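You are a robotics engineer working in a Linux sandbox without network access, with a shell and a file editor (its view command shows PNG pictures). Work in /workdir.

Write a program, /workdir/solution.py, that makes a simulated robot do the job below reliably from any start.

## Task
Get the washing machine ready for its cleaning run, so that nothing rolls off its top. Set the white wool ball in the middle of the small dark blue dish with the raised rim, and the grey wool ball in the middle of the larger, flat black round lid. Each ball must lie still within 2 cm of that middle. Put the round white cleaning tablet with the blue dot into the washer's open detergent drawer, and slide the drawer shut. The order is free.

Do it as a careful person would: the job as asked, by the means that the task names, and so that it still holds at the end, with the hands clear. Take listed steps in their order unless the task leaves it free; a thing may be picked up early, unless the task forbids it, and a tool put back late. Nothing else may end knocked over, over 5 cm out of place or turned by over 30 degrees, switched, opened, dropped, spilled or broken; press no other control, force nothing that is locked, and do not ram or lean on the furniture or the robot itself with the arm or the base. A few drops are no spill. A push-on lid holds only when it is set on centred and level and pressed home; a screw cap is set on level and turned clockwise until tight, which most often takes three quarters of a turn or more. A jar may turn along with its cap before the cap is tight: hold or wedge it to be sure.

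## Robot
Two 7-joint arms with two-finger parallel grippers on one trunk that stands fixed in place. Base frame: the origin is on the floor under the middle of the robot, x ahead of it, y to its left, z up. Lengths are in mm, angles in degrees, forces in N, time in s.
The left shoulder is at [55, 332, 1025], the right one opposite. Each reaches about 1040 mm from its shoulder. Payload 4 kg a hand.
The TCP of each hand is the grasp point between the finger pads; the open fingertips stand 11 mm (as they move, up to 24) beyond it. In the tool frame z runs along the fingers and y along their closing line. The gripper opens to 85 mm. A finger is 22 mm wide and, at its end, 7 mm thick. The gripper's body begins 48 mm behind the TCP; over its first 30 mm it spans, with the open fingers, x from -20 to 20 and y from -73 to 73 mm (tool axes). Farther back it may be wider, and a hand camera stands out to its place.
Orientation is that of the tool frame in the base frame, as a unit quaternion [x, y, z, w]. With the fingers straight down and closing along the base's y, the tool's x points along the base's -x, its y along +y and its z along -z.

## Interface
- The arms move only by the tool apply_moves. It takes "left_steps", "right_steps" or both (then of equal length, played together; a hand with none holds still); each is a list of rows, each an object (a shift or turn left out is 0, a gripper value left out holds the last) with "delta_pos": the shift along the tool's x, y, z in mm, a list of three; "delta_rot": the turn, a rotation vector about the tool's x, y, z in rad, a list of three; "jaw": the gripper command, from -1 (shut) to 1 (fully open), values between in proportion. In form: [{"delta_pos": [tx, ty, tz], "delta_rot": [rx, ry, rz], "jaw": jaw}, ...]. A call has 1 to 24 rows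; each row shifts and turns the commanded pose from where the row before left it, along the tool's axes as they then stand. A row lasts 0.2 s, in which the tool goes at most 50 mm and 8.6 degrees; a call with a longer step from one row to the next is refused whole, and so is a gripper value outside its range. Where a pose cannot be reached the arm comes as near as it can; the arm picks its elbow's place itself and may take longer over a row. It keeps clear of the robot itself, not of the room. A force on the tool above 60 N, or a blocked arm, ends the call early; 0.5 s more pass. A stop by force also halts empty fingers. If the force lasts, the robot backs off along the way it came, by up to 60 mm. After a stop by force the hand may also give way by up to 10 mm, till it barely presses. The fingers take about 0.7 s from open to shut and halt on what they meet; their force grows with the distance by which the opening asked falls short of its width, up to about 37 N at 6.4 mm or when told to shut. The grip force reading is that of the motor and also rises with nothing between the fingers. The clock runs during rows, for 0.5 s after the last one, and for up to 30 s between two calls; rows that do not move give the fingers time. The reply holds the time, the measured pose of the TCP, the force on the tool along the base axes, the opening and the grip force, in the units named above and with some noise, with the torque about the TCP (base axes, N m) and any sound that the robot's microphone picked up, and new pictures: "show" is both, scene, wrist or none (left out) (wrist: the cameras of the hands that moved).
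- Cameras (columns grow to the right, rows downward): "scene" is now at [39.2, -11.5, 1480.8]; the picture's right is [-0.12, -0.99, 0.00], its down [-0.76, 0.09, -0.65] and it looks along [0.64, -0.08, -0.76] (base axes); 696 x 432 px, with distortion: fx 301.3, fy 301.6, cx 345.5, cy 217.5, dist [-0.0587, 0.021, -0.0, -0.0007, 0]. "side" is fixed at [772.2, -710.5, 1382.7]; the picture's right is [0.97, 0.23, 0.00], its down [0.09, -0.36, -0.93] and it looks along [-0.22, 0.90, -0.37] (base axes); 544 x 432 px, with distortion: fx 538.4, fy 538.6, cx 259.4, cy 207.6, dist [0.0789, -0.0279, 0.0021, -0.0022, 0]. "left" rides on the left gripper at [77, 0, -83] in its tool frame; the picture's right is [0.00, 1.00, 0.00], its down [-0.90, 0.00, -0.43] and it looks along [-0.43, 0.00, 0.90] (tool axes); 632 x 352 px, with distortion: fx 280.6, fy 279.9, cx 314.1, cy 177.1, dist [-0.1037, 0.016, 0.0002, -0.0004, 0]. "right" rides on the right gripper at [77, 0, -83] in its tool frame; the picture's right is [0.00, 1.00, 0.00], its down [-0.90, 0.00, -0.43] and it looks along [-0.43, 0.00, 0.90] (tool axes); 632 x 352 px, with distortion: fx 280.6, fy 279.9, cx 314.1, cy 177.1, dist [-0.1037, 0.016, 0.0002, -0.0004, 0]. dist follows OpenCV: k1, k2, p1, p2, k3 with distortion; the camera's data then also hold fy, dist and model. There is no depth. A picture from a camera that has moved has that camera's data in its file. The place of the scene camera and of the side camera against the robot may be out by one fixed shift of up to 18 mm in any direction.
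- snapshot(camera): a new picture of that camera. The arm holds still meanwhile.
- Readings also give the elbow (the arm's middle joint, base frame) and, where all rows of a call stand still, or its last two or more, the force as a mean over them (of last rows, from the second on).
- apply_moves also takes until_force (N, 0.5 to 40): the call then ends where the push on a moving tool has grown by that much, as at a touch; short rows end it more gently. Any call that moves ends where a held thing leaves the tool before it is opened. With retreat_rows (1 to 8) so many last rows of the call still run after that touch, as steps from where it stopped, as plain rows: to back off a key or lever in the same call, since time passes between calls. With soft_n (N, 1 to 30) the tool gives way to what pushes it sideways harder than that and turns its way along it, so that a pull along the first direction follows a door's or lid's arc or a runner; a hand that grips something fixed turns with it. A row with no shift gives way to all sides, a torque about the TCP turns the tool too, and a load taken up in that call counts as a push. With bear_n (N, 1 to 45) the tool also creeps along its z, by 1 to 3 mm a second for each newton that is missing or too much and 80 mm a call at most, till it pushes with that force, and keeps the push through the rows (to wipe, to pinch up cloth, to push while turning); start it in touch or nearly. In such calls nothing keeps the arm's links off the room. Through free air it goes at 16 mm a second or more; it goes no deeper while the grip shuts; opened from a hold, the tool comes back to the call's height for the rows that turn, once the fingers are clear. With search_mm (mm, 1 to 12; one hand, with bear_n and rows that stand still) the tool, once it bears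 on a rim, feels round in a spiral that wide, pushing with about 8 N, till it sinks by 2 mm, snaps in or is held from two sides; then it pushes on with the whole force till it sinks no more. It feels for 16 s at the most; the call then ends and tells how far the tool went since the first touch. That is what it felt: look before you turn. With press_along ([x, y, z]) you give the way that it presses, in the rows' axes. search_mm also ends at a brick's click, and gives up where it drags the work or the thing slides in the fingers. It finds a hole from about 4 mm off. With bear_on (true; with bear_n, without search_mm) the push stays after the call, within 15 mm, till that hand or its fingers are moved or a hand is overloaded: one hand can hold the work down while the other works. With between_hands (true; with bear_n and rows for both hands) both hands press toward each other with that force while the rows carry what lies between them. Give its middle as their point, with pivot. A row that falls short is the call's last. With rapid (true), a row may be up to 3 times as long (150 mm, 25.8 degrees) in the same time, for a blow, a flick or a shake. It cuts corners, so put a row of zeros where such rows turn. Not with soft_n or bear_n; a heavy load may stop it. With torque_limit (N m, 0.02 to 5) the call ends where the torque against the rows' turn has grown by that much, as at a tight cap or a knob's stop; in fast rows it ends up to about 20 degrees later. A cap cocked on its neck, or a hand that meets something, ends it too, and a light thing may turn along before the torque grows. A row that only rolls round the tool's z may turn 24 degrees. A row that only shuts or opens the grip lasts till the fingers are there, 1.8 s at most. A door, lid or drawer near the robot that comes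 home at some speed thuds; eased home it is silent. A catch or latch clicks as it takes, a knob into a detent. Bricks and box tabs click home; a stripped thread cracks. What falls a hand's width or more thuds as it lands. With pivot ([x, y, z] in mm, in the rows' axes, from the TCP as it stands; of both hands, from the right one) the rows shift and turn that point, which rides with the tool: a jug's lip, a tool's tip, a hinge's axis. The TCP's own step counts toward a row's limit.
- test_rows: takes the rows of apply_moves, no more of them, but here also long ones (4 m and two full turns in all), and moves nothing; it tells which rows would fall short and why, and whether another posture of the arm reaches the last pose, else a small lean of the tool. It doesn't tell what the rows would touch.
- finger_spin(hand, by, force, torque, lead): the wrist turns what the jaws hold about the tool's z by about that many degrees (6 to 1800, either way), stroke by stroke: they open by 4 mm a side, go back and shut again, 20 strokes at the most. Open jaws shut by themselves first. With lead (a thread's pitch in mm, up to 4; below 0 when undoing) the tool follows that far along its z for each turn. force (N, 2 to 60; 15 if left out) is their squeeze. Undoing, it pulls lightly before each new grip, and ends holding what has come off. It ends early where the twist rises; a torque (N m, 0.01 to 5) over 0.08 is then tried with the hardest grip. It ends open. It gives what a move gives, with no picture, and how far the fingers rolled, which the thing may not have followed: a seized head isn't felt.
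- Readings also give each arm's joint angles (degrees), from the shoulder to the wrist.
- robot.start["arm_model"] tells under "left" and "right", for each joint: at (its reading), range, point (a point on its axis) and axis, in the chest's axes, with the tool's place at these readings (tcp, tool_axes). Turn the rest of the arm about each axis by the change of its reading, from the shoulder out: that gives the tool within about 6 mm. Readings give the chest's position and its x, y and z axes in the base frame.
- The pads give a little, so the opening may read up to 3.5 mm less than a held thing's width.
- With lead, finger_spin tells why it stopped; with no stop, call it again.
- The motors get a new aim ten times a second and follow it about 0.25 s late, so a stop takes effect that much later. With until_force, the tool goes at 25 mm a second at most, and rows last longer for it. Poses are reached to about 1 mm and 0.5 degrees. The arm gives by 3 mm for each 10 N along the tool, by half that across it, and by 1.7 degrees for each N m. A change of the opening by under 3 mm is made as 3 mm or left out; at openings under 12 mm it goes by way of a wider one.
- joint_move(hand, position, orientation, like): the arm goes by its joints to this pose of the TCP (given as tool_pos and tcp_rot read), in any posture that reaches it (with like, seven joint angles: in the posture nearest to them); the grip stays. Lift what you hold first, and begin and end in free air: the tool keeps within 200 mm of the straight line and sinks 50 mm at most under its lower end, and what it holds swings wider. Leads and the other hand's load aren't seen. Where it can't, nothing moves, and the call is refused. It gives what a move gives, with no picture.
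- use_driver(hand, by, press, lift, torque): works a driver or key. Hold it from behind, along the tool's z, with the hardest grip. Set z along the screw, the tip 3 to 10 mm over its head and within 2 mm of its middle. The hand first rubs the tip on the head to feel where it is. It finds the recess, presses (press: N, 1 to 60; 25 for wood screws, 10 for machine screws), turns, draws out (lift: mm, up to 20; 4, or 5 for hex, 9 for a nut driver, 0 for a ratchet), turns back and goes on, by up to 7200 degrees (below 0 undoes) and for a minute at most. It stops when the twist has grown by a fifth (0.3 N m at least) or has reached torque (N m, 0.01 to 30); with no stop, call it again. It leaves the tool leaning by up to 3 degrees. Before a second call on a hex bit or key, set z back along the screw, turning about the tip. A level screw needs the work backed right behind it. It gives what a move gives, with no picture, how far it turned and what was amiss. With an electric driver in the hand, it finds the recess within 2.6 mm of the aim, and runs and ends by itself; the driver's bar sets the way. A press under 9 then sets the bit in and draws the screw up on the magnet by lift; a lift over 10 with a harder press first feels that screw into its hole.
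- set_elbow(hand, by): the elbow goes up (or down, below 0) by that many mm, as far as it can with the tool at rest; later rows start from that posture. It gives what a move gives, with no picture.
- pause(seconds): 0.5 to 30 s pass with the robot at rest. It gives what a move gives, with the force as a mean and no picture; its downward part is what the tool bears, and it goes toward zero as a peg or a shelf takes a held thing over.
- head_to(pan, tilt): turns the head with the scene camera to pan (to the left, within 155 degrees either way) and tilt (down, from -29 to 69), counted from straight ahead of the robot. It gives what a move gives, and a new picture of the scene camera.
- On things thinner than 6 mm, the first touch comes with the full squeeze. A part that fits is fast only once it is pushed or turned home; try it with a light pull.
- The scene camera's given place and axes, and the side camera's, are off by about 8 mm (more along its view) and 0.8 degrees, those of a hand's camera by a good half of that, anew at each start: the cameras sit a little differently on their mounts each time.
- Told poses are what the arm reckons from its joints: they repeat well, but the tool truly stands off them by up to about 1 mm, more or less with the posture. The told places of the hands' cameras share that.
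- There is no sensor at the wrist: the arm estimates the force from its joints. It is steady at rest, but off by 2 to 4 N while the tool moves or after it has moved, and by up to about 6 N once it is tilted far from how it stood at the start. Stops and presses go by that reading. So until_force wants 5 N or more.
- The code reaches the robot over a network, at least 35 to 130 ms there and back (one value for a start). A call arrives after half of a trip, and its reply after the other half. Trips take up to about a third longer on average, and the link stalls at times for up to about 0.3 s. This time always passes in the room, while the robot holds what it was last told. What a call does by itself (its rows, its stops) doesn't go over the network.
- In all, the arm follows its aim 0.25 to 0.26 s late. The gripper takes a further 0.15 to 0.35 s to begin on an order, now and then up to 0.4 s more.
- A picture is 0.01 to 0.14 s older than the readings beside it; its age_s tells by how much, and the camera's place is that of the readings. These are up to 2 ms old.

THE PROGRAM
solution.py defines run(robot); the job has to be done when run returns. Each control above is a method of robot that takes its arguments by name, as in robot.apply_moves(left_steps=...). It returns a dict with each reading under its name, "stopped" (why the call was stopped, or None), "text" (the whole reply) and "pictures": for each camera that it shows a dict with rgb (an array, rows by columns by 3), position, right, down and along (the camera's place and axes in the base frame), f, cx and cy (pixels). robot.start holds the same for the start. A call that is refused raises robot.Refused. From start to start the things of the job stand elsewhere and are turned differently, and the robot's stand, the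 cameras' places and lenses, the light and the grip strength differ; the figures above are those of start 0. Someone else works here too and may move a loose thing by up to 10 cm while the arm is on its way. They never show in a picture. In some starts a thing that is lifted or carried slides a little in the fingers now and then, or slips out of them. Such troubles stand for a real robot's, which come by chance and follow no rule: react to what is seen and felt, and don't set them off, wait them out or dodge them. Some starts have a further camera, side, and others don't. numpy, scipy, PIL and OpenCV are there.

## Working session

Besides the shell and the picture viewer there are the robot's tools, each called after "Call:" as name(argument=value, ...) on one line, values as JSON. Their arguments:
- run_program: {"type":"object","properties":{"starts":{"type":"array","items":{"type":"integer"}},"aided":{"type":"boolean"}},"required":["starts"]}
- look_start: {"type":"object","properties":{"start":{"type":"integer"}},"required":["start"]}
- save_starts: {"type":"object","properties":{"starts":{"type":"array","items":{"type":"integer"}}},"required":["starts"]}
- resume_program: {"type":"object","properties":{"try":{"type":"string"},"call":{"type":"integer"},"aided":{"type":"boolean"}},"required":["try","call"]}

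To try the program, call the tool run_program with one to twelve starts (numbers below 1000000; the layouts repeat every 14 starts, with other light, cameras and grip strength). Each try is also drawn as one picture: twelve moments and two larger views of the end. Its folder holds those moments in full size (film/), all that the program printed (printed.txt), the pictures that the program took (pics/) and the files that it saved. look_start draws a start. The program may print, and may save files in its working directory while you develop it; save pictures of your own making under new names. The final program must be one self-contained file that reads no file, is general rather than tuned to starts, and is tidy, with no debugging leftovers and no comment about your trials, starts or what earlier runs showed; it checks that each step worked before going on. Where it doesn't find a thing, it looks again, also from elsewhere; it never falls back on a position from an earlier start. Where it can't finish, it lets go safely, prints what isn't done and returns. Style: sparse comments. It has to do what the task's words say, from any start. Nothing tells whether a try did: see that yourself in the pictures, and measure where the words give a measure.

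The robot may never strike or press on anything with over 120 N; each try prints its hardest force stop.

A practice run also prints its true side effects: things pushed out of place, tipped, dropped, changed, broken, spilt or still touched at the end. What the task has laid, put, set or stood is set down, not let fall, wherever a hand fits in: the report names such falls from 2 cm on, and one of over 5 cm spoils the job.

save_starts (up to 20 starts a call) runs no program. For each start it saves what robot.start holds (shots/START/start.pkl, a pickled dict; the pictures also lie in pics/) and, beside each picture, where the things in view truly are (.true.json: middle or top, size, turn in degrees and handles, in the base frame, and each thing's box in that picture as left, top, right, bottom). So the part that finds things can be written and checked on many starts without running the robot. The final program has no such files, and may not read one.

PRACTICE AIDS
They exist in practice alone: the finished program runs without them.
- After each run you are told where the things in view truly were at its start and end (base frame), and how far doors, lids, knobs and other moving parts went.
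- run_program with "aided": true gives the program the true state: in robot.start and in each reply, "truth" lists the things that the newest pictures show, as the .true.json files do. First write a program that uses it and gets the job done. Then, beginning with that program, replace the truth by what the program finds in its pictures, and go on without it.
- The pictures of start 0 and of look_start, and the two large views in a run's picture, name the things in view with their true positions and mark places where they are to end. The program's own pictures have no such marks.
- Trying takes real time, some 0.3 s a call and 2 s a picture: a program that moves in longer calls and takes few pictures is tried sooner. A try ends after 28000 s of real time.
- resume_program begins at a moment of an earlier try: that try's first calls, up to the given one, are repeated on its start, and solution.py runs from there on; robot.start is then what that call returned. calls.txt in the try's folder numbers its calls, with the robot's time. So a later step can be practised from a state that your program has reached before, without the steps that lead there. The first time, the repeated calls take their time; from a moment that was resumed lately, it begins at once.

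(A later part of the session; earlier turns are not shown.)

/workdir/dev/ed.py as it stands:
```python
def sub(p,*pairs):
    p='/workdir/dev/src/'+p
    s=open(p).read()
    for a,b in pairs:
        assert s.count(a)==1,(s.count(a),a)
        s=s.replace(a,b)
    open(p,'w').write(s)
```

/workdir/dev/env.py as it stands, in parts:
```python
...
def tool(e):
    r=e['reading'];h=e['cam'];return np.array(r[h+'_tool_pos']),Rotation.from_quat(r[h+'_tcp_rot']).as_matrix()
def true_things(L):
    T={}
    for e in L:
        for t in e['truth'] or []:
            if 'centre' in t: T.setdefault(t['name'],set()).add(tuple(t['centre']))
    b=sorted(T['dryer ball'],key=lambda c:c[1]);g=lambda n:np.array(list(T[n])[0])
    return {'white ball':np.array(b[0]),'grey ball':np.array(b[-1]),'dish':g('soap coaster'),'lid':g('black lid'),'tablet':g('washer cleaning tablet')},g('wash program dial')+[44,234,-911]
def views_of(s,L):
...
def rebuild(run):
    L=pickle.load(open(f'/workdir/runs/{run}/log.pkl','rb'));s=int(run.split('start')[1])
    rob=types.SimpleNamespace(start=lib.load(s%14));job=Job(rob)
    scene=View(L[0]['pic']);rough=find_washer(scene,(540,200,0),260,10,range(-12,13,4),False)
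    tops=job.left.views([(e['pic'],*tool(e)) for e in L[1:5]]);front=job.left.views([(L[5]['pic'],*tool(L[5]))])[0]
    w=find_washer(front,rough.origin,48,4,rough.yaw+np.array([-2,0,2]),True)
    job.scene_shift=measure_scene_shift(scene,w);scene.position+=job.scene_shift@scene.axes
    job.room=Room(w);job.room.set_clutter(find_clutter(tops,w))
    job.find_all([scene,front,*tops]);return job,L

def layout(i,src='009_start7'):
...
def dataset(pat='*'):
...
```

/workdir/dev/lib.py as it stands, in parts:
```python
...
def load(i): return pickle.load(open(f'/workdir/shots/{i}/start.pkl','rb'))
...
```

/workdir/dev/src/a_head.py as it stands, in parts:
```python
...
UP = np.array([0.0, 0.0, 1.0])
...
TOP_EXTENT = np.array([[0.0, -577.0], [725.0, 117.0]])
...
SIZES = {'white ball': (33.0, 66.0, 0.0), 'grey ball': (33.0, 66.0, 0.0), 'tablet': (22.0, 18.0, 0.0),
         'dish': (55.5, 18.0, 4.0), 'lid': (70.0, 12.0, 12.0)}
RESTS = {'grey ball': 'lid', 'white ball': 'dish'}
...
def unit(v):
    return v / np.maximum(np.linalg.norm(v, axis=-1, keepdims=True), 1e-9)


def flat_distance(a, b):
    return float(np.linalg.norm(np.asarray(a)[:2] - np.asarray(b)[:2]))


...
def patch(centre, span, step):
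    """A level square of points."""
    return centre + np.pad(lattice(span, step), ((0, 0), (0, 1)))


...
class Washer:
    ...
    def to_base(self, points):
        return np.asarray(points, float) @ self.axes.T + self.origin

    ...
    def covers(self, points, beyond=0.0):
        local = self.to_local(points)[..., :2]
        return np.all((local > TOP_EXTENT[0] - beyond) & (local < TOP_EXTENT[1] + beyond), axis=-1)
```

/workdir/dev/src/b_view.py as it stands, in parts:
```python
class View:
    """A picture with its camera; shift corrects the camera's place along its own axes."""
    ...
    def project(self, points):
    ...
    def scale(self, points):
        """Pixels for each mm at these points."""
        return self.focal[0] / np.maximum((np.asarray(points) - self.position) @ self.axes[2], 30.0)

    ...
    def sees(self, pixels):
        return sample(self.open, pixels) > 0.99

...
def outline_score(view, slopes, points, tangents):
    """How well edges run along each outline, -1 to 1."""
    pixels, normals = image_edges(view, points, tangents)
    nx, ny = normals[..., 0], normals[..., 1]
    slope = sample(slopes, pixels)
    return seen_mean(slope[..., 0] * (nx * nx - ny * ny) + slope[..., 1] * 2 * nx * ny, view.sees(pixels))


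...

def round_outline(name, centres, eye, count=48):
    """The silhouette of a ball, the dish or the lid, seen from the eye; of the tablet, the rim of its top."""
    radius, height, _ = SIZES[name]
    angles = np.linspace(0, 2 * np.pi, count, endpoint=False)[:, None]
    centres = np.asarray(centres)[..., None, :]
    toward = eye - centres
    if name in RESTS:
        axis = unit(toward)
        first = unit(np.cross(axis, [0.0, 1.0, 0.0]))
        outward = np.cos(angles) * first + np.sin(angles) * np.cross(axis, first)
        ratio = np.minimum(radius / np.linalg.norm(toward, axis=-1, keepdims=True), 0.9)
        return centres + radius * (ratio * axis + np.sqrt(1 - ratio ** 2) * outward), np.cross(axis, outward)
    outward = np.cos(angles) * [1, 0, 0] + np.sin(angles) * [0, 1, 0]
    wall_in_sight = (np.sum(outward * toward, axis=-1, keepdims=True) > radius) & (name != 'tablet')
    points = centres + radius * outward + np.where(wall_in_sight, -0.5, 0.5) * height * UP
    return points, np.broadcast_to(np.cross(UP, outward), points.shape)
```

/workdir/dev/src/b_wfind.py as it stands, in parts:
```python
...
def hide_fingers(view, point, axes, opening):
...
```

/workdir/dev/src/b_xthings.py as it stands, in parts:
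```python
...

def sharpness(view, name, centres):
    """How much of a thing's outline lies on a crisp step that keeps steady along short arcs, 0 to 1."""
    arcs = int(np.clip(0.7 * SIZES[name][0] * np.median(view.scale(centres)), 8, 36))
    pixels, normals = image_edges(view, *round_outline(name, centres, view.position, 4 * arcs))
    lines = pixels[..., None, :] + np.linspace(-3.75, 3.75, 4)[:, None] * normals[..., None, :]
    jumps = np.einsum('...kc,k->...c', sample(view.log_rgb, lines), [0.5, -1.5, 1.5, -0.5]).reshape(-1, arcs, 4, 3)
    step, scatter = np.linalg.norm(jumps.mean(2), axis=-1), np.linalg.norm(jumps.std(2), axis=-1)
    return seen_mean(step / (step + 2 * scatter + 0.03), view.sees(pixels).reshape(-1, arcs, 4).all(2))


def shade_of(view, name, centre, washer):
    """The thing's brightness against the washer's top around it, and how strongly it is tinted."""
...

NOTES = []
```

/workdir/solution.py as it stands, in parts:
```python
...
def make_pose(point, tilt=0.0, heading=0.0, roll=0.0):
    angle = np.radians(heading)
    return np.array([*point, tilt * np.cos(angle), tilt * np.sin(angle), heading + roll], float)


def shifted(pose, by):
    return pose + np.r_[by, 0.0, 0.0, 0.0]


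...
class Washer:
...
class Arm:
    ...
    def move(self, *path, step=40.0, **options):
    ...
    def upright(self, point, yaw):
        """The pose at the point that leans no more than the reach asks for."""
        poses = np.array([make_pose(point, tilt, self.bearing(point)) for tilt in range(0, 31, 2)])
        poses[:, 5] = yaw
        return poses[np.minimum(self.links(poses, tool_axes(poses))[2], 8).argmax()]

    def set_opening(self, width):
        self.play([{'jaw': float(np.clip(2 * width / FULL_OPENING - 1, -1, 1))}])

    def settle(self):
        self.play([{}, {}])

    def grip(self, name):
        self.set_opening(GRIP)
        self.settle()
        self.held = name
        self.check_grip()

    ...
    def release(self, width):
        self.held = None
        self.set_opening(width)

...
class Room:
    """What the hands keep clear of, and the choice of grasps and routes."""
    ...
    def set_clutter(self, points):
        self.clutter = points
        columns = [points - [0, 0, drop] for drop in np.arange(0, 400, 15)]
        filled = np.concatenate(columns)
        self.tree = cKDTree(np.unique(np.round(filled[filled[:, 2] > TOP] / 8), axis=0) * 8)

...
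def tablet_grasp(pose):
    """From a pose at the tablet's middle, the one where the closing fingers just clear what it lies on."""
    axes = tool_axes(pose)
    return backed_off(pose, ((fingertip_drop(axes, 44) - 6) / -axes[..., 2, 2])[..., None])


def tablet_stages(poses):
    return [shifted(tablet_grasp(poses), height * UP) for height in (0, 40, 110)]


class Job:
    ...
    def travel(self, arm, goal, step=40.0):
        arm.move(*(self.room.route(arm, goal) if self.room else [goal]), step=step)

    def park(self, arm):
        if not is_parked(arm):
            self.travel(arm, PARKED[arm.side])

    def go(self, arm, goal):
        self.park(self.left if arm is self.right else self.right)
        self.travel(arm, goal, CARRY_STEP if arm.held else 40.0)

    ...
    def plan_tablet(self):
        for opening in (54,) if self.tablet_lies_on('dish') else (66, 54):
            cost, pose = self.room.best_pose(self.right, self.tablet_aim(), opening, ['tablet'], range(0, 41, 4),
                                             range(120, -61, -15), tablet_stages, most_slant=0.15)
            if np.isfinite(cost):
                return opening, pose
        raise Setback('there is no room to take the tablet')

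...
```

View /workdir/dev/m0.png

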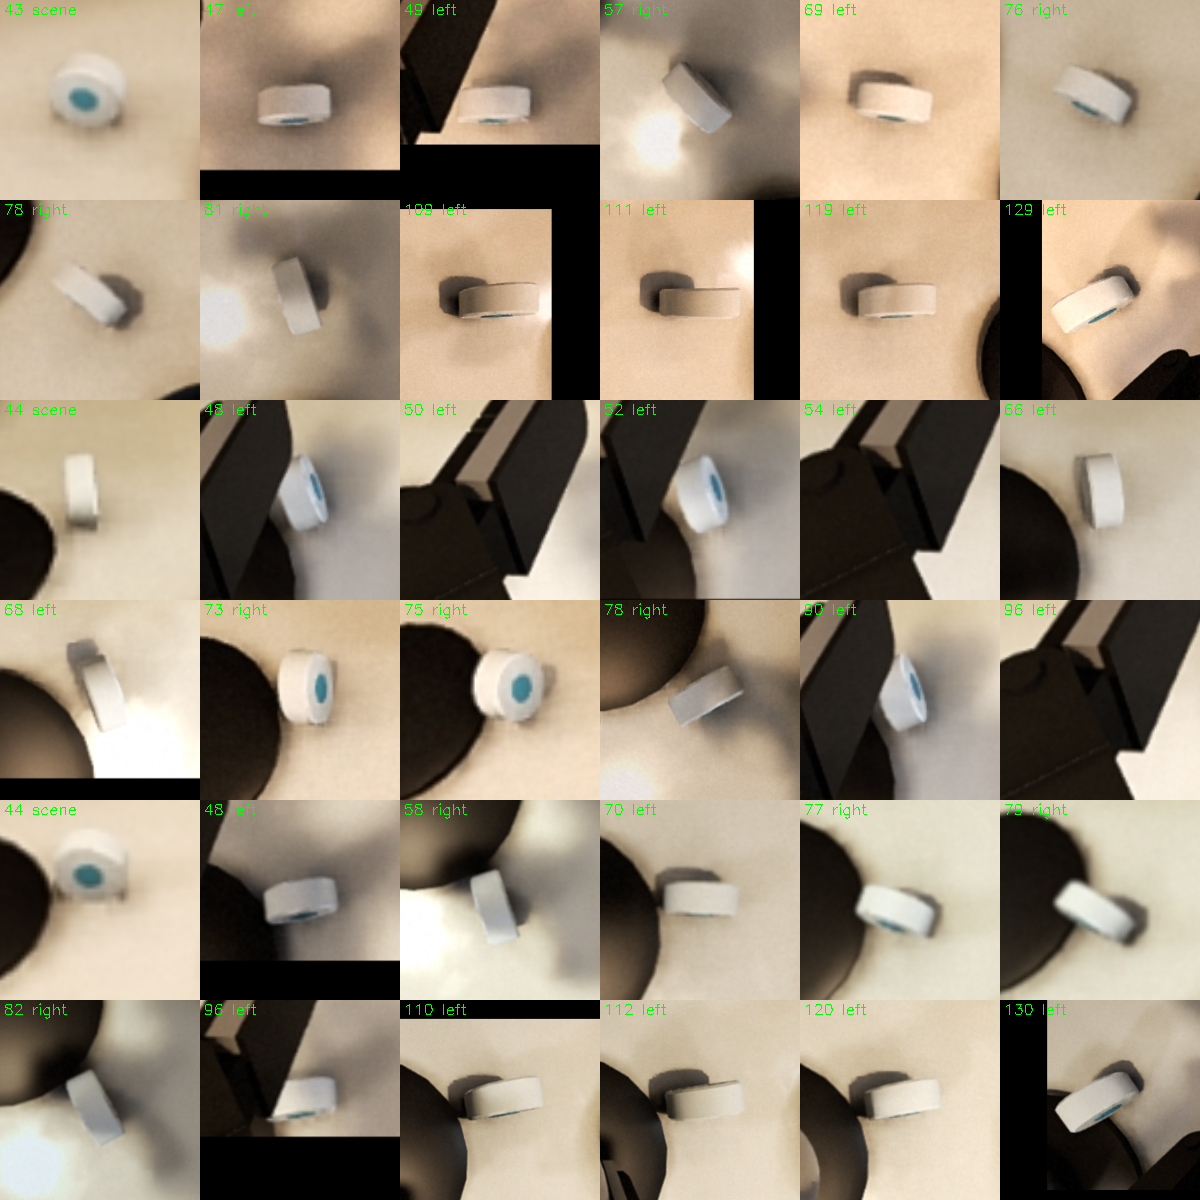

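```bash
cd /workdir/dev; python mkset.py; python - <<'P'
from ed import sub
sub('b_view.py',
('''def round_outline(name, centres, eye, count=48):
    """The silhouette of a ball, the dish or the lid, seen from the eye; of the tablet, the rim of its top."""
    radius, height, _ = SIZES[name]
    angles = np.linspace(0, 2 * np.pi, count, endpoint=False)[:, None]
    centres = np.asarray(centres)[..., None, :]
    toward = eye - centres
    if name in RESTS:
        axis = unit(toward)
        first = unit(np.cross(axis, [0.0, 1.0, 0.0]))
        outward = np.cos(angles) * first + np.sin(angles) * np.cross(axis, first)
        ratio = np.minimum(radius / np.linalg.norm(toward, axis=-1, keepdims=True), 0.9)
        return centres + radius * (ratio * axis + np.sqrt(1 - ratio ** 2) * outward), np.cross(axis, outward)
    outward = np.cos(angles) * [1, 0, 0] + np.sin(angles) * [0, 1, 0]
    wall_in_sight = (np.sum(outward * toward, axis=-1, keepdims=True) > radius) & (name != 'tablet')
    points = centres + radius * outward + np.where(wall_in_sight, -0.5, 0.5) * height * UP
    return points, np.broadcast_to(np.cross(UP, outward), points.shape)
''','''def round_outline(name, centres, eye, count=48, axis=UP):
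    """The silhouette of a ball or a cylinder, seen from the eye; of a tablet that lies flat, its top's rim."""
    radius, height, _ = SIZES[name]
    angles = np.linspace(0, 2 * np.pi, count, endpoint=False)[:, None]
    centres = np.asarray(centres)[..., None, :]
    toward = eye - centres
    axis = unit(toward) if name in RESTS else axis
    first = unit(np.cross(axis, [0.0, 1.0, -0.5]))
    outward = np.cos(angles) * first + np.sin(angles) * np.cross(axis, first)
    if name in RESTS:
        ratio = np.minimum(radius / np.linalg.norm(toward, axis=-1, keepdims=True), 0.9)
        points = centres + radius * (ratio * axis + np.sqrt(1 - ratio ** 2) * outward)
    else:
        near_face = np.sign(toward @ axis)[..., None] * height / 2 * axis
        wall_in_sight = np.sum(outward * toward, axis=-1, keepdims=True) > radius
        points = centres + radius * outward + np.where(wall_in_sight & (name != 'tablet' or axis[2] == 0), -1, 1) * near_face
    return points, np.broadcast_to(np.cross(axis, outward), points.shape)
'''))
sub('b_xthings.py',
("def sharpness(view, name, centres):","def sharpness(view, name, centres, axis=UP):"),
("view.position, 4 * arcs))","view.position, 4 * arcs, axis))"),
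('''

NOTES = []
''','''

def find_standing_tablet(views, centres):
    """The middle and the axis of the tablet if it stands on its rim near one of the centres, else None."""
    def agreed(scores):
        return np.sort(scores, axis=0)[-3:].mean(0)

    axes = Rotation.from_euler('z', np.arange(0, 180, 15)[:, None], degrees=True).apply([1, 0, 0])
    slopes = [view.slopes(1.5) for view in views]
    edges = np.array([agreed([outline_score(view, slope, *round_outline('tablet', centres, view.position, 20, axis))
                              for view, slope in zip(views, slopes)]) for axis in axes]).max(0)
    for _ in range(4):
        best = centres[edges.argmax()]
        near = patch(best, 9, 1.5)
        crisp = np.array([agreed([sharpness(view, 'tablet', near, axis) for view in views]) for axis in axes])
        turn, place = np.unravel_index(crisp.argmax(), crisp.shape)
        NOTES.append(('stand', near[place], edges.max(), crisp.max(), turn * 15))
        if crisp.max() > 9:
            return near[place], axes[turn]
        edges[np.linalg.norm(centres - best, axis=1) < 20] = 0
    return None


NOTES = []
'''))
P
cat > t36.py <<'P'
from env import *
import itertools,sys
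for run in sys.argv[1:]:
    L=pickle.load(open(f'/workdir/runs/{run}/log.pkl','rb'));D=list(dataset(run));sh={d['cam']:d['shift'] for d,_,_ in D};w=D[0][2]
    groups=[];T=None
    for e in L:
        for t in e['truth'] or []:
            if t['name']=='washer cleaning tablet': T=t['centre']
        if not any('search' in t for t in e['tag']): continue
        v=View(e['pic'],sh[e['cam']])
        if e['cam']=='scene': groups.append([[],None])
        else: hide_fingers(v,*tool(e),85)
        groups[-1][0].append(v);groups[-1][1]=T
    room=layout(int(run.split('start')[1])%14).room
    for V,T in groups[:4]:
        P=patch(w.to_base((*TOP_EXTENT.mean(0),992)),370,5);P=P[w.covers(P,-8)];P=P[room.tree.query(P)[0]>35]
        NOTES.clear();t=time.time();find_standing_tablet(V,P)
        print(run,len(V),T,f'{time.time()-t:.0f}s',[(round(flat_distance(n[1],T)),round(float(n[2]),2),round(float(n[3]),2),int(n[4])) for n in NOTES],flush=True)
P
(python t36.py 015_start12 015_start3 016_start4 011_start8 012_start0 015_start2 > /tmp/a.txt &); python t36.py 016_start12 016_start1 016_start9; sleep 45; cat /tmp/a.txt
```

```text
016_start12 6 [603.0, 64.0, 992.0] 5s [(604, 0.86, 0.66, 90), (523, 0.85, 0.52, 105), (567, 0.81, 0.64, 90), (560, 0.78, 0.64, 90)]
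016_start12 7 [603.0, 64.0, 992.0] 6s [(153, 0.63, 0.45, 15), (234, 0.58, 0.42, 165), (140, 0.57, 0.46, 30), (337, 0.57, 0.37, 165)]
016_start12 6 [603.0, 64.0, 992.0] 5s [(600, 0.86, 0.65, 90), (523, 0.84, 0.52, 90), (583, 0.81, 0.64, 90), (560, 0.78, 0.64, 90)]
016_start12 7 [603.0, 64.0, 992.0] 6s [(173, 0.73, 0.46, 165), (125, 0.64, 0.5, 0), (142, 0.62, 0.46, 30), (138, 0.59, 0.5, 165)]
016_start1 6 [709.0, 101.0, 992.0] 4s [(466, 0.83, 0.57, 105), (509, 0.81, 0.66, 90), (552, 0.78, 0.71, 90), (521, 0.76, 0.67, 90)]
016_start1 7 [709.0, 101.0, 992.0] 5s [(376, 0.61, 0.4, 0), (214, 0.59, 0.43, 0), (369, 0.56, 0.41, 0), (308, 0.54, 0.41, 120)]
016_start1 6 [709.0, 101.0, 992.0] 5s [(514, 0.84, 0.66, 90), (466, 0.83, 0.56, 105), (549, 0.8, 0.68, 90), (485, 0.78, 0.59, 90)]
016_start1 7 [709.0, 101.0, 992.0] 6s [(151, 0.62, 0.5, 15), (208, 0.58, 0.5, 165), (376, 0.56, 0.42, 0), (137, 0.56, 0.42, 135)]
016_start9 6 [600.0, 118.0, 991.0] 4s [(598, 0.85, 0.68, 90), (519, 0.84, 0.53, 105), (577, 0.8, 0.66, 90), (277, 0.77, 0.42, 15)]
016_start9 7 [600.0, 118.0, 991.0] 5s [(66, 0.57, 0.47, 150), (70, 0.56, 0.33, 0), (112, 0.56, 0.43, 15), (319, 0.55, 0.43, 75)]
016_start9 6 [600.0, 118.0, 991.0] 5s [(533, 0.87, 0.54, 105), (585, 0.82, 0.66, 90), (602, 0.81, 0.67, 90), (281, 0.77, 0.42, 0)]
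016_start9 7 [600.0, 118.0, 991.0] 5s [(143, 0.63, 0.52, 15), (171, 0.62, 0.52, 15), (154, 0.6, 0.5, 165), (193, 0.58, 0.49, 90)]
015_start12 6 [605.0, 203.0, 991.0] 5s [(513, 0.84, 0.54, 105), (628, 0.82, 0.66, 90), (595, 0.78, 0.67, 90), (667, 0.77, 0.63, 90)]
015_start12 7 [614.0, 85.0, 979.0] 6s [(154, 0.62, 0.45, 165), (374, 0.61, 0.37, 60), (7, 0.57, 0.48, 45), (207, 0.56, 0.43, 105)]
015_start12 6 [614.0, 85.0, 979.0] 5s [(495, 0.86, 0.53, 105), (593, 0.83, 0.66, 90), (563, 0.77, 0.67, 90), (567, 0.76, 0.58, 60)]
015_start12 7 [614.0, 85.0, 979.0] 6s [(158, 0.72, 0.46, 165), (155, 0.62, 0.53, 0), (372, 0.62, 0.37, 165), (139, 0.61, 0.46, 15)]
015_start3 6 [211.0, 943.0, 9.0] 4s [(1335, 0.85, 0.65, 90), (1237, 0.84, 0.52, 105), (1344, 0.83, 0.64, 90), (1315, 0.79, 0.59, 90)]
015_start3 7 [211.0, 943.0, 9.0] 6s [(848, 0.61, 0.44, 30), (1313, 0.55, 0.39, 165), (896, 0.54, 0.44, 0), (867, 0.54, 0.42, 30)]
015_start3 6 [211.0, 943.0, 9.0] 4s [(1334, 0.85, 0.64, 90), (1336, 0.82, 0.65, 90), (1237, 0.82, 0.53, 105), (1315, 0.78, 0.58, 90)]
015_start3 7 [211.0, 943.0, 9.0] 5s [(875, 0.61, 0.45, 45), (1064, 0.58, 0.4, 45), (855, 0.57, 0.4, 45), (801, 0.56, 0.46, 135)]
016_start4 6 [514.0, -181.0, 979.0] 4s [(672, 0.87, 0.54, 105), (721, 0.83, 0.68, 90), (691, 0.81, 0.71, 90), (529, 0.78, 0.61, 60)]
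016_start4 7 [514.0, -181.0, 979.0] 5s [(222, 0.59, 0.4, 165), (417, 0.57, 0.44, 165), (307, 0.56, 0.43, 30), (653, 0.54, 0.39, 90)]
016_start4 6 [534.0, 177.0, 876.0] 4s [(587, 0.83, 0.54, 105), (663, 0.81, 0.71, 90), (684, 0.8, 0.67, 90), (643, 0.78, 0.67, 90)]
011_start8 6 [580.0, -41.0, 979.0] 5s [(639, 0.85, 0.69, 90), (608, 0.83, 0.55, 105), (606, 0.82, 0.63, 90), (641, 0.8, 0.7, 90)]
011_start8 7 [567.0, -11.0, 979.0] 6s [(175, 0.61, 0.48, 150), (601, 0.59, 0.44, 90), (173, 0.59, 0.43, 0), (300, 0.58, 0.46, 165)]
012_start0 6 [543.0, -34.0, 983.0] 4s [(600, 0.83, 0.53, 105), (666, 0.82, 0.67, 90), (633, 0.8, 0.66, 90), (623, 0.77, 0.66, 90)]
012_start0 7 [525.0, 226.0, 876.0] 5s [(24, 0.61, 0.44, 15), (487, 0.57, 0.41, 165), (466, 0.57, 0.42, 165), (474, 0.55, 0.44, 30)]
012_start0 6 [525.0, 226.0, 876.0] 4s [(688, 0.84, 0.67, 90), (607, 0.83, 0.54, 105), (660, 0.82, 0.67, 90), (655, 0.78, 0.65, 90)]
015_start2 6 [566.0, 12.0, 983.0] 4s [(558, 0.85, 0.57, 105), (609, 0.8, 0.67, 90), (533, 0.8, 0.58, 60), (642, 0.79, 0.69, 90)]
015_start2 7 [523.0, 227.0, 876.0] 5s [(488, 0.74, 0.42, 165), (183, 0.65, 0.4, 30), (473, 0.63, 0.42, 165), (215, 0.61, 0.45, 0)]
```

```bash
cd /workdir/dev; cat > t37.py <<'P'
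from env import *
import itertools,sys
axes = Rotation.from_euler('z', np.arange(0, 180, 10)[:, None], degrees=True).apply([1, 0, 0])
def outl(c,eye,axis,count):
    P,T=round_outline('tablet',c,eye,count,axis)
    toward=eye-c[...,None,:];n=unit(np.cross(toward,axis));k=max(count//8,2)
    along=np.linspace(-6,6,k)[:,None]*axis
    E=np.concatenate([c[...,None,:]+s*22*n+along for s in(-1,1)],axis=-2)
    return np.concatenate([P,E],axis=-2),np.concatenate([T,np.broadcast_to(axis,E.shape)],axis=-2)
for run in sys.argv[1:]:
    room=layout(int(run.split('start')[1])%14).room;k=0
    for d,v,w in dataset(run):
        c=d['all']['tablet']
        if d['cam']=='scene' or d['held'] or d['n']<40: continue
        k+=1
        if k>16: break
        sl=v.slopes(1.2);line=f"{run} {d['n']} {d['cam']} {d['tag'][0][:12]}"
        def fine(p):
            near=patch(p,6,1.);o=np.array([outline_score(v,sl,*outl(near,v.position,a,32)) for a in axes]);t,i=np.unravel_index(o.argmax(),o.shape)
            return f"o{o.max():.2f} s{sharpness(v,'tablet',patch(near[i],2,.7),axes[t]).max():.2f} a{t*10} sc{v.scale(p):.1f} sh{shade_of(v,'tablet',near[i],w)[0]:.1f}"
        if 989<c[2]<995 and v.sees(v.project(c)): line+=' TRUE '+fine(c)
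        P=patch(w.to_base((*TOP_EXTENT.mean(0),992)),370,4);P=P[w.covers(P,-8)];P=P[(room.tree.query(P)[0]>35)&(v.scale(P)>.7)&v.sees(v.project(P))&(np.linalg.norm(P-c,axis=1)>25)]
        if len(P)>5:
            e=np.array([outline_score(v,sl,*outl(P,v.position,a,16)) for a in axes]).max(0)
            for _ in range(2):
                p=P[e.argmax()];line+=' | F '+fine(p);e[np.linalg.norm(P-p,axis=1)<20]=0
        print(line,flush=True)
P
(python t37.py 016_start9 > /tmp/a.txt &); python t37.py 016_start12 016_start1; cat /tmp/a.txt
```

```text
016_start12 45 left look_at_draw TRUE o0.61 s0.43 a170 sc1.0 sh1.0 | F o0.55 s0.37 a130 sc1.0 sh0.2 | F o0.47 s0.42 a100 sc1.0 sh0.1
016_start12 47 left look_over_to TRUE o0.88 s0.67 a170 sc0.9 sh1.0 | F o0.48 s0.41 a10 sc0.9 sh0.3 | F o0.43 s0.30 a100 sc0.8 sh1.3
016_start12 49 left look_over_to TRUE o0.55 s0.49 a160 sc0.9 sh1.2 | F o0.57 s0.37 a60 sc0.9 sh0.4 | F o0.57 s0.33 a90 sc0.8 sh1.3
016_start12 51 left look_over_to TRUE o0.57 s0.48 a170 sc0.8 sh1.2 | F o0.49 s0.46 a10 sc0.8 sh0.4 | F o0.46 s0.40 a0 sc0.8 sh0.5
016_start12 53 left look_over_to TRUE o0.59 s0.45 a160 sc0.8 sh1.4 | F o0.53 s0.47 a30 sc0.8 sh0.5 | F o0.46 s0.49 a20 sc0.8 sh0.4
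016_start12 57 right take_tablet: TRUE o0.49 s0.53 a170 sc1.3 sh1.1 | F o0.77 s0.35 a120 sc1.4 sh0.6 | F o0.63 s0.32 a110 sc1.3 sh0.5
016_start12 69 left look_over_to TRUE o0.61 s0.58 a170 sc0.9 sh1.2 | F o0.69 s0.47 a60 sc0.9 sh0.5 | F o0.57 s0.25 a170 sc0.9 sh0.5
016_start12 71 left look_over_to | F o0.78 s0.69 a20 sc0.7 sh1.3 | F o0.61 s0.35 a170 sc0.9 sh0.3
016_start12 73 left look_over_to | F o0.61 s0.47 a50 sc0.7 sh0.8 | F o0.58 s0.56 a170 sc0.7 sh0.5
016_start12 76 right look_over_to TRUE o0.59 s0.39 a20 sc0.8 sh1.2 | F o0.61 s0.44 a40 sc0.8 sh0.1 | F o0.53 s0.31 a170 sc0.7 sh0.9
016_start12 78 right look_over_to TRUE o0.54 s0.52 a170 sc0.6 sh1.1 | F o0.37 s0.38 a90 sc0.7 sh1.1 | F o0.31 s0.21 a0 sc0.7 sh0.8
016_start12 81 right take_tablet: TRUE o0.64 s0.61 a170 sc1.3 sh1.2 | F o0.58 s0.39 a110 sc1.2 sh0.2 | F o0.67 s0.49 a70 sc1.3 sh0.5
016_start12 101 left take_ball:10 | F o0.58 s0.34 a120 sc1.4 sh1.0 | F o0.56 s0.45 a60 sc1.4 sh0.4
016_start12 103 left take_ball:10 | F o0.60 s0.52 a70 sc1.8 sh0.4 | F o0.49 s0.18 a0 sc1.9 sh1.6
016_start12 119 left seat_ball:11 TRUE o0.62 s0.61 a170 sc1.4 sh1.1 | F o0.52 s0.48 a110 sc1.3 sh0.5 | F o0.50 s0.36 a70 sc1.3 sh0.3
016_start12 121 left take_ball:10 | F o0.58 s0.49 a160 sc1.4 sh0.6 | F o0.55 s0.45 a30 sc1.3 sh0.9
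016_start1 46 left look_at_draw | F o0.60 s0.35 a120 sc1.0 sh0.2 | F o0.47 s0.50 a140 sc1.0 sh0.1
016_start1 48 left look_over_to TRUE o0.65 s0.51 a100 sc0.8 sh1.1 | F o0.61 s0.53 a90 sc0.9 sh0.1 | F o0.57 s0.44 a20 sc0.9 sh0.5
016_start1 50 left look_over_to | F o0.53 s0.42 a30 sc0.9 sh0.1 | F o0.54 s0.38 a60 sc0.7 sh0.6
016_start1 52 left look_over_to TRUE o0.70 s0.60 a100 sc0.8 sh1.2 | F o0.53 s0.55 a100 sc0.8 sh0.4 | F o0.39 s0.46 a140 sc0.8 sh0.4
016_start1 54 left look_over_to | F o0.53 s0.54 a170 sc0.8 sh0.1 | F o0.46 s0.46 a20 sc0.8 sh0.1
016_start1 64 left look_at_draw | F o0.55 s0.40 a130 sc1.0 sh0.2 | F o0.46 s0.44 a140 sc1.0 sh0.1
016_start1 66 left look_over_to TRUE o0.57 s0.58 a100 sc0.9 sh1.2 | F o0.63 s0.41 a10 sc0.9 sh0.5 | F o0.62 s0.41 a40 sc0.9 sh0.6
016_start1 68 left look_over_to TRUE o0.51 s0.52 a110 sc0.9 sh1.2 | F o0.81 s0.71 a20 sc0.7 sh1.4 | F o0.66 s0.38 a170 sc0.9 sh0.3
016_start1 70 left look_over_to TRUE o0.45 s0.42 a90 sc0.9 sh1.1 | F o0.57 s0.52 a20 sc0.9 sh0.6 | F o0.52 s0.53 a160 sc0.7 sh0.5
016_start1 73 right look_over_to TRUE o0.68 s0.53 a110 sc0.8 sh1.2 | F o0.53 s0.35 a50 sc0.8 sh0.1 | F o0.61 s0.51 a20 sc0.8 sh0.2
016_start1 75 right look_over_to TRUE o0.55 s0.46 a80 sc0.6 sh1.2 | F o0.35 s0.38 a90 sc0.8 sh1.1 | F o0.30 s0.43 a80 sc0.7 sh0.9
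016_start1 78 right take_tablet: TRUE o0.51 s0.53 a90 sc1.3 sh1.0 | F o0.73 s0.38 a120 sc1.2 sh0.4 | F o0.54 s0.51 a50 sc1.1 sh0.1
016_start1 90 left look_over_to TRUE o0.66 s0.54 a100 sc0.8 sh1.0 | F o0.57 s0.47 a30 sc0.9 sh0.3 | F o0.61 s0.53 a90 sc0.9 sh0.1
016_start1 96 left look_over_to | F o0.55 s0.52 a170 sc0.8 sh0.3 | F o0.46 s0.29 a30 sc0.8 sh0.8
016_start1 98 left take_ball:10 | F o0.62 s0.39 a130 sc1.4 sh0.3 | F o0.49 s0.36 a10 sc1.4 sh0.8
016_start1 100 left take_ball:10 | F o0.58 s0.36 a170 sc1.9 sh0.6 | F o0.63 s0.35 a120 sc1.8 sh0.3
016_start9 46 left look_at_draw TRUE o0.51 s0.33 a120 sc1.0 sh0.9 | F o0.53 s0.42 a140 sc1.0 sh0.2 | F o0.54 s0.34 a100 sc1.0 sh0.2
016_start9 48 left look_over_to TRUE o0.72 s0.72 a0 sc0.9 sh0.9 | F o0.49 s0.43 a120 sc0.9 sh0.1 | F o0.49 s0.36 a50 sc0.7 sh0.6
016_start9 50 left look_over_to TRUE o0.53 s0.43 a0 sc0.9 sh1.2 | F o0.56 s0.30 a60 sc0.9 sh0.6 | F o0.52 s0.32 a50 sc0.7 sh0.6
016_start9 52 left look_over_to TRUE o0.62 s0.53 a0 sc0.8 sh1.0 | F o0.53 s0.48 a130 sc0.8 sh0.6 | F o0.51 s0.53 a30 sc0.8 sh1.0
016_start9 54 left look_over_to | F o0.63 s0.36 a60 sc0.8 sh0.3 | F o0.57 s0.32 a60 sc0.8 sh0.2
016_start9 58 right take_tablet: TRUE o0.50 s0.61 a0 sc1.2 sh1.0 | F o0.58 s0.39 a120 sc1.3 sh0.4 | F o0.57 s0.39 a40 sc1.3 sh0.5
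016_start9 70 left look_over_to TRUE o0.56 s0.57 a0 sc0.9 sh1.1 | F o0.58 s0.34 a90 sc0.9 sh1.0 | F o0.54 s0.30 a110 sc0.9 sh0.4
016_start9 72 left look_over_to | F o0.76 s0.63 a20 sc0.7 sh1.3 | F o0.63 s0.38 a170 sc0.9 sh0.4
016_start9 74 left look_over_to | F o0.68 s0.30 a160 sc0.7 sh0.9 | F o0.60 s0.53 a170 sc0.7 sh0.5
016_start9 77 right look_over_to TRUE o0.64 s0.54 a0 sc0.8 sh1.1 | F o0.71 s0.49 a40 sc0.8 sh0.1 | F o0.58 s0.48 a160 sc0.7 sh1.0
016_start9 79 right look_over_to TRUE o0.63 s0.69 a0 sc0.6 sh1.1 | F o0.33 s0.40 a90 sc0.7 sh1.0 | F o0.36 s0.41 a90 sc0.8 sh1.1
016_start9 82 right take_tablet: TRUE o0.50 s0.57 a170 sc1.2 sh1.0 | F o0.68 s0.26 a130 sc1.2 sh0.6 | F o0.63 s0.36 a120 sc1.2 sh0.5
016_start9 96 left look_over_to TRUE o0.47 s0.36 a0 sc0.9 sh1.1 | F o0.61 s0.44 a90 sc0.7 sh0.6 | F o0.57 s0.31 a60 sc0.9 sh0.6
016_start9 102 left take_ball:10 | F o0.58 s0.26 a10 sc1.5 sh0.4 | F o0.61 s0.32 a0 sc1.3 sh0.7
016_start9 104 left take_ball:10 | F o0.58 s0.38 a20 sc1.8 sh0.2 | F o0.47 s0.41 a110 sc1.8 sh0.1
016_start9 120 left seat_ball:11 TRUE o0.50 s0.54 a170 sc1.4 sh1.1 | F o0.58 s0.61 a170 sc1.4 sh0.1 | F o0.59 s0.46 a170 sc1.3 sh0.5
```

```bash
cd /workdir/dev; cat > droptest.py <<'P'


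HEIGHT = 1021


def run(robot):
    job = Job(robot); arm = job.right
    T = {t['name']: np.array(t['centre']) for t in robot.start['truth'] if 'centre' in t}
    o = T['wash program dial'] + [44, 234, -911]
    job.room = room = Room(Washer(o[0], o[1], 0, 125))
    room.set_clutter(patch(o + [205, -357, 1170], 45, 15))
    rng = np.random.default_rng(int(T['washer cleaning tablet'][0]))
    job.park(job.left); job.park(arm)
    def truth():
        r = robot.head_to(pan=0, tilt=50)
        for t in r['truth']:
            n = {'soap coaster': 'dish', 'black lid': 'lid', 'washer cleaning tablet': 'tablet'}.get(t['name'])
            if n and 'centre' in t: room.things[n] = np.array(t['centre'])
        return room.things.get('tablet')
    truth(); out = []
    try:
        for k in range(10):
            opening, pose = job.plan_tablet(); arm.set_opening(opening)
            job.go(arm, tablet_stages(pose)[1]); g = tablet_grasp(pose)
            arm.move(g, step=8); arm.grip('tablet'); del room.things['tablet']
            arm.move(shifted(g, 36 * UP), step=12)
            rest = ('lid', 'dish')[k % 2]; off = rng.uniform(-12, 12); a = np.radians(rng.uniform(-25, 25) + (-90 if rest == 'lid' or rng.random() < .5 else 90))
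            p = room.things[rest][:2] + (SIZES[rest][0] + off) * np.array([np.cos(a), np.sin(a)])
            goal = arm.upright(np.r_[p, HEIGHT], 165)
            job.travel(arm, shifted(goal, 12 * UP), 30); arm.move(goal, step=8)
            arm.release(60); arm.settle(); arm.set_opening(85); arm.settle()
            job.travel(arm, make_pose((330, -300, 1150), 10, 0, 100)); c = truth()
            if c is None: out.append(f'{rest}{off:+.0f}:LOST'); break
            d = flat_distance(c, room.things[rest]); on = min(flat_distance(c, room.things[r]) - SIZES[r][0] for r in ('lid', 'dish'))
            out.append(f'{rest}{off:+.0f}:z{c[2] - 970:.0f}/r{d - SIZES[rest][0]:+.0f}/m{flat_distance(c, p):.0f}')
            if c[2] < 960 or (c[2] > 990 and on > 8): break
    except Setback as e:
        out.append(str(e))
    print(' '.join(out))
P
cat src/[a-e]_*.py droptest.py > ../solution.py
```

```text
(no output)
```

Call:
run_program(starts=[1,4,12,13], aided=true)

```text
start 1: the program ran to its end; ended at 102 s after 54 calls; force stops 0; side effects: black lid is still touched; picture: runs/017_start1/film.png
truly, at the start (base frame, mm): dryer ball middle [907.0, -40.0, 1003.0], turned 89.0 degrees; soap coaster middle [589.0, -39.0, 979.0], turned -56.0 degrees; dryer ball middle [851.0, 219.0, 1003.0], turned -80.0 degrees; black lid middle [663.0, 185.0, 976.0], turned 74.0 degrees; washer cleaning tablet middle [586.0, -332.0, 979.0], turned -83.0 degrees; detergent drawer top [520.0, 177.0, 868.0], turned 0.0 degrees; detergent drawer middle [445.0, 177.0, 894.0], slid to 125.0 (shut 0.0, open 170.0); wash program dial middle [491.0, -57.0, 911.0], turned to 50.0 degrees (shut 0.0, open 200.0); washer power button middle [489.0, -217.0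, 881.0], slid to -0.0 (shut 0.0, open 4.0); stain spray trigger middle [751.0, -150.0, 1150.0], turned to -0.0 degrees (shut 0.0, open 20.0); washer start button middle [489.0, -282.0, 881.0], slid to -0.0 (shut 0.0, open 4.0); stain spray middle [740.0, -180.0, 1083.0], turned -110.0 degrees
truly, at the end (base frame, mm): dryer ball middle [907.0, -40.0, 1003.0], turned 89.0 degrees; soap coaster middle [589.0, -39.0, 979.0], turned -56.0 degrees; dryer ball middle [851.0, 219.0, 1003.0], turned -80.0 degrees; black lid middle [727.0, 199.0, 976.0], turned 76.0 degrees; washer cleaning tablet middle [782.0, 137.0, 985.0], turned 82.0 degrees; detergent drawer top [520.0, 177.0, 868.0], turned 0.0 degrees; detergent drawer middle [445.0, 177.0, 894.0], slid to 125.0 (shut 0.0, open 170.0); stain spray trigger middle [751.0, -150.0, 1150.0], turned to -0.0 degrees (shut 0.0, open 20.0); stain spray middle [740.0, -180.0, 1083.0], turned -110.0 degrees; wash program dial middle [491.0, -57.0, 911.0], turned to 50.0 degrees (shut 0.0, open 200.0); washer hot valve middle [1040.0, 283.0, 1141.0], turned to 90.0 degrees (shut 0.0, open 90.0); scent bead bottle middle [1130.0, 50.0, 1105.0], turned 0.0 degrees; white pressing cloth middle [786.0, -302.0, 995.0], its own corners [[755.0, -461.0, 937.0], [852.0, -311.0, 970.0], [865.0, -156.0, 971.0], [644.0, -234.0, 971.0]], 51% lying open; washer power button middle [489.0, -217.0, 881.0], slid to -0.0 (shut 0.0, open 4.0)
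truly, parts that move: detergent drawer slides from 0 (shut) to 170 (open) mm: 125 at the start, 125 to 125 on the way, 125 at the end; wash program dial turns from 0 (shut) to 200 (open) degrees: 50 at the start, 50 to 50 on the way, 50 at the end; washer power button slides from 0 (shut) to 4 (open) mm: -0 at the start, -0 to -0 on the way, -0 at the end; stain spray trigger turns from 0 (shut) to 20 (open) degrees: -0 at the start, -0 to -0 on the way, -0 at the end; washer start button slides from 0 (shut) to 4 (open) mm: -0 at the start, -0 to -0 on the way, -0 at the end; washer hot valve turns from 0 (shut) to 90 (open) degrees: 90 at the start, 90 to 90 on the way, 90 at the end; washer door turns from 0 (shut) to 125 (open) degrees: 4.5 at the start, 4.5 to 4.5 on the way, 4.5 at the end; washer cold valve turns from 0 (shut) to 90 (open) degrees: 90 at the start, 90 to 90 on the way, 90 at the end
lid-6:z9/r+43/m43 dish-12:z13/r-28/m17 lid+11:z15/r+12/m27 the tablet is not in the fingers

start 4: the program ran to its end; ended at 64 s after 32 calls; force stops 0; side effects: none; picture: runs/017_start4/film.png
truly, at the start (base frame, mm): dryer ball middle [892.0, -153.0, 1003.0], turned 80.0 degrees; soap coaster middle [520.0, -77.0, 979.0], turned -169.0 degrees; dryer ball middle [813.0, 120.0, 1003.0], turned -78.0 degrees; black lid middle [557.0, 217.0, 976.0], turned -75.0 degrees; washer cleaning tablet middle [543.0, -344.0, 979.0], turned -150.0 degrees; detergent drawer top [470.0, 177.0, 868.0], turned 0.0 degrees; detergent drawer middle [395.0, 177.0, 894.0], slid to 125.0 (shut 0.0, open 170.0); wash program dial middle [441.0, -57.0, 911.0], turned to 50.0 degrees (shut 0.0, open 200.0); washer start button middle [439.0,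 -282.0, 881.0], slid to -0.0 (shut 0.0, open 4.0)
truly, at the end (base frame, mm): dryer ball middle [892.0, -153.0, 1003.0], turned 80.0 degrees; soap coaster middle [520.0, -78.0, 979.0], turned -169.0 degrees; dryer ball middle [813.0, 120.0, 1003.0], turned -78.0 degrees; black lid middle [557.0, 218.0, 976.0], turned -75.0 degrees; washer cleaning tablet middle [515.0, -12.0, 991.0], turned -29.0 degrees; detergent drawer top [470.0, 177.0, 868.0], turned 0.0 degrees; detergent drawer middle [395.0, 177.0, 894.0], slid to 125.0 (shut 0.0, open 170.0); washer start button middle [439.0, -282.0, 881.0], slid to -0.0 (shut 0.0, open 4.0); washer power button middle [439.0, -217.0, 881.0], slid to -0.0 (shut 0.0, open 4.0); wash program dial middle [441.0, -57.0, 911.0], turned to 50.0 degrees (shut 0.0, open 200.0); stain spray middle [690.0, -180.0, 1083.0], turned -110.0 degrees; stain spray trigger middle [701.0, -150.0, 1150.0], turned to -0.0 degrees (shut 0.0, open 20.0); white pressing cloth middle [736.0, -302.0, 995.0], its own corners [[705.0, -461.0, 937.0], [802.0, -311.0, 970.0], [815.0, -156.0, 971.0], [594.0, -234.0, 971.0]], 51% lying open
truly, parts that move: detergent drawer slides from 0 (shut) to 170 (open) mm: 125 at the start, 125 to 125 on the way, 125 at the end; wash program dial turns from 0 (shut) to 200 (open) degrees: 50 at the start, 50 to 50 on the way, 50 at the end; washer start button slides from 0 (shut) to 4 (open) mm: -0 at the start, -0 to -0 on the way, -0 at the end; washer power button slides from 0 (shut) to 4 (open) mm: -0 at the start, -0 to -0 on the way, -0 at the end; stain spray trigger turns from 0 (shut) to 20 (open) degrees: -0 at the start, -0 to -0 on the way, -0 at the end
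lid-1:z15/r+11/m11 dish-1:z21/r+11/m13

start 12: the program ran to its end; ended at 166 s after 98 calls; force stops 0; side effects: cleaning tablet is still touched; picture: runs/017_start12/film.png
truly, at the start (base frame, mm): dryer ball middle [789.0, -34.0, 1003.0], turned -174.0 degrees; soap coaster middle [539.0, -66.0, 979.0], turned 133.0 degrees; dryer ball middle [808.0, 113.0, 1003.0], turned -51.0 degrees; black lid middle [597.0, 216.0, 976.0], turned -109.0 degrees; washer cleaning tablet middle [508.0, -215.0, 979.0], turned -25.0 degrees; detergent drawer top [470.0, 177.0, 868.0], turned 0.0 degrees; detergent drawer middle [395.0, 177.0, 894.0], slid to 125.0 (shut 0.0, open 170.0); wash program dial middle [441.0, -57.0, 911.0], turned to 50.0 degrees (shut 0.0, open 200.0); stain spray trigger middle [701.0, -150.0, 1150.0], turned to -0.0 degrees (shut 0.0, open 20.0); washer power button middle [439.0, -217.0, 881.0], slid to -0.0 (shut 0.0, open 4.0); stain spray middle [690.0, -180.0, 1083.0], turned -110.0 degrees; washer start button middle [439.0, -282.0, 881.0], slid to -0.0 (shut 0.0, open 4.0)
truly, at the end (base frame, mm): dryer ball middle [789.0, -34.0, 1003.0], turned -174.0 degrees; soap coaster middle [546.0, -54.0, 979.0], turned 133.0 degrees; dryer ball middle [808.0, 113.0, 1003.0], turned -51.0 degrees; black lid middle [597.0, 217.0, 976.0], turned -109.0 degrees; washer cleaning tablet middle [523.0, -113.0, 993.0], turned 116.0 degrees; detergent drawer top [470.0, 177.0, 868.0], turned 0.0 degrees; detergent drawer middle [395.0, 177.0, 894.0], slid to 125.0 (shut 0.0, open 170.0); wash program dial middle [441.0, -57.0, 911.0], turned to 50.0 degrees (shut 0.0, open 200.0); washer power button middle [439.0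, -217.0, 881.0], slid to -0.0 (shut 0.0, open 4.0); stain spray middle [690.0, -180.0, 1083.0], turned -110.0 degrees; washer start button middle [439.0, -282.0, 881.0], slid to -0.0 (shut 0.0, open 4.0); stain spray trigger middle [701.0, -150.0, 1150.0], turned to -0.0 degrees (shut 0.0, open 20.0); white pressing cloth middle [736.0, -302.0, 995.0], its own corners [[705.0, -461.0, 937.0], [802.0, -311.0, 970.0], [815.0, -156.0, 971.0], [594.0, -234.0, 971.0]], 51% lying open; bleach jug middle [859.0, -321.0, 1090.0], turned -55.0 degrees; washer door middle [391.0, -47.0, 585.0], turned to 4.5 degrees (shut 0.0, open 125.0)
truly, parts that move: detergent drawer slides from 0 (shut) to 170 (open) mm: 125 at the start, 125 to 125 on the way, 125 at the end; wash program dial turns from 0 (shut) to 200 (open) degrees: 50 at the start, 50 to 50 on the way, 50 at the end; stain spray trigger turns from 0 (shut) to 20 (open) degrees: -0 at the start, -0 to -0 on the way, -0 at the end; washer power button slides from 0 (shut) to 4 (open) mm: -0 at the start, -0 to -0 on the way, -0 at the end; washer start button slides from 0 (shut) to 4 (open) mm: -0 at the start, -0 to -0 on the way, -0 at the end; washer hot valve turns from 0 (shut) to 90 (open) degrees: 90 at the start, 90 to 90 on the way, 90 at the end; washer door turns from 0 (shut) to 125 (open) degrees: 4.5 at the start, 4.5 to 4.5 on the way, 4.5 at the end
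lid+8:z15/r+8/m6 dish+10:z20/r+12/m3 lid+1:z15/r+13/m11 dish-2:z22/r+8/m10 lid-3:z15/r+12/m19 dish-5:z27/r-3/m4 the tablet is not in the fingers

start 13: the program ran to its end; ended at 201 s after 116 calls; force stops 0; side effects: none; picture: runs/017_start13/film.png
truly, at the start (base frame, mm): dryer ball middle [799.0, -30.0, 1003.0], turned -43.0 degrees; soap coaster middle [528.0, -3.0, 979.0], turned 178.0 degrees; dryer ball middle [776.0, 188.0, 1003.0], turned 113.0 degrees; black lid middle [575.0, 166.0, 976.0], turned -166.0 degrees; washer cleaning tablet middle [557.0, -120.0, 979.0], turned -171.0 degrees; detergent drawer top [470.0, 227.0, 868.0], turned 0.0 degrees; detergent drawer middle [395.0, 227.0, 894.0], slid to 125.0 (shut 0.0, open 170.0); wash program dial middle [441.0, -7.0, 911.0], turned to 50.0 degrees (shut 0.0, open 200.0); fabric rinse bottle middle [850.0, -670.0, 1009.0], turned 0.0 degrees
truly, at the end (base frame, mm): dryer ball middle [799.0, -30.0, 1003.0], turned -43.0 degrees; soap coaster middle [528.0, -1.0, 979.0], turned 178.0 degrees; dryer ball middle [776.0, 188.0, 1003.0], turned 113.0 degrees; black lid middle [638.0, 184.0, 976.0], turned -166.0 degrees; washer cleaning tablet middle [508.0, -62.0, 991.0], turned -31.0 degrees; detergent drawer top [470.0, 227.0, 868.0], turned 0.0 degrees; detergent drawer middle [395.0, 227.0, 894.0], slid to 125.0 (shut 0.0, open 170.0); washer start button middle [439.0, -232.0, 881.0], slid to -0.0 (shut 0.0, open 4.0); washer power button middle [439.0, -167.0, 881.0], slid to -0.0 (shut 0.0, open 4.0); wash program dial middle [441.0, -7.0, 911.0], turned to 50.0 degrees (shut 0.0, open 200.0); stain spray middle [690.0, -130.0, 1083.0], turned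 -110.0 degrees; stain spray trigger middle [701.0, -100.0, 1150.0], turned to -0.0 degrees (shut 0.0, open 20.0); white pressing cloth middle [736.0, -252.0, 995.0], its own corners [[705.0, -411.0, 937.0], [802.0, -261.0, 970.0], [815.0, -106.0, 971.0], [594.0, -184.0, 971.0]], 51% lying open
truly, parts that move: detergent drawer slides from 0 (shut) to 170 (open) mm: 125 at the start, 125 to 125 on the way, 125 at the end; wash program dial turns from 0 (shut) to 200 (open) degrees: 50 at the start, 50 to 50 on the way, 50 at the end; stain spray trigger turns from 0 (shut) to 20 (open) degrees: -0 at the start, -0 to -0 on the way, -0 at the end; washer power button slides from 0 (shut) to 4 (open) mm: -0 at the start, -0 to -0 on the way, -0 at the end; washer start button slides from 0 (shut) to 4 (open) mm: -0 at the start, -0 to -0 on the way, -0 at the end; washer door turns from 0 (shut) to 125 (open) degrees: 4.5 at the start, 4.5 to 4.5 on the way, 4.5 at the end; washer hot valve turns from 0 (shut) to 90 (open) degrees: 90 at the start, 90 to 90 on the way, 90 at the end
lid+8:z9/r+69/m22 dish-10:z20/r-28/m17 lid-2:z15/r+8/m15 dish-10:z13/r-34/m24 lid+12:z9/r+28/m16 dish+11:z20/r+13/m2 lid-3:z9/r+28/m31 dish-4:z21/r+9/m12
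```

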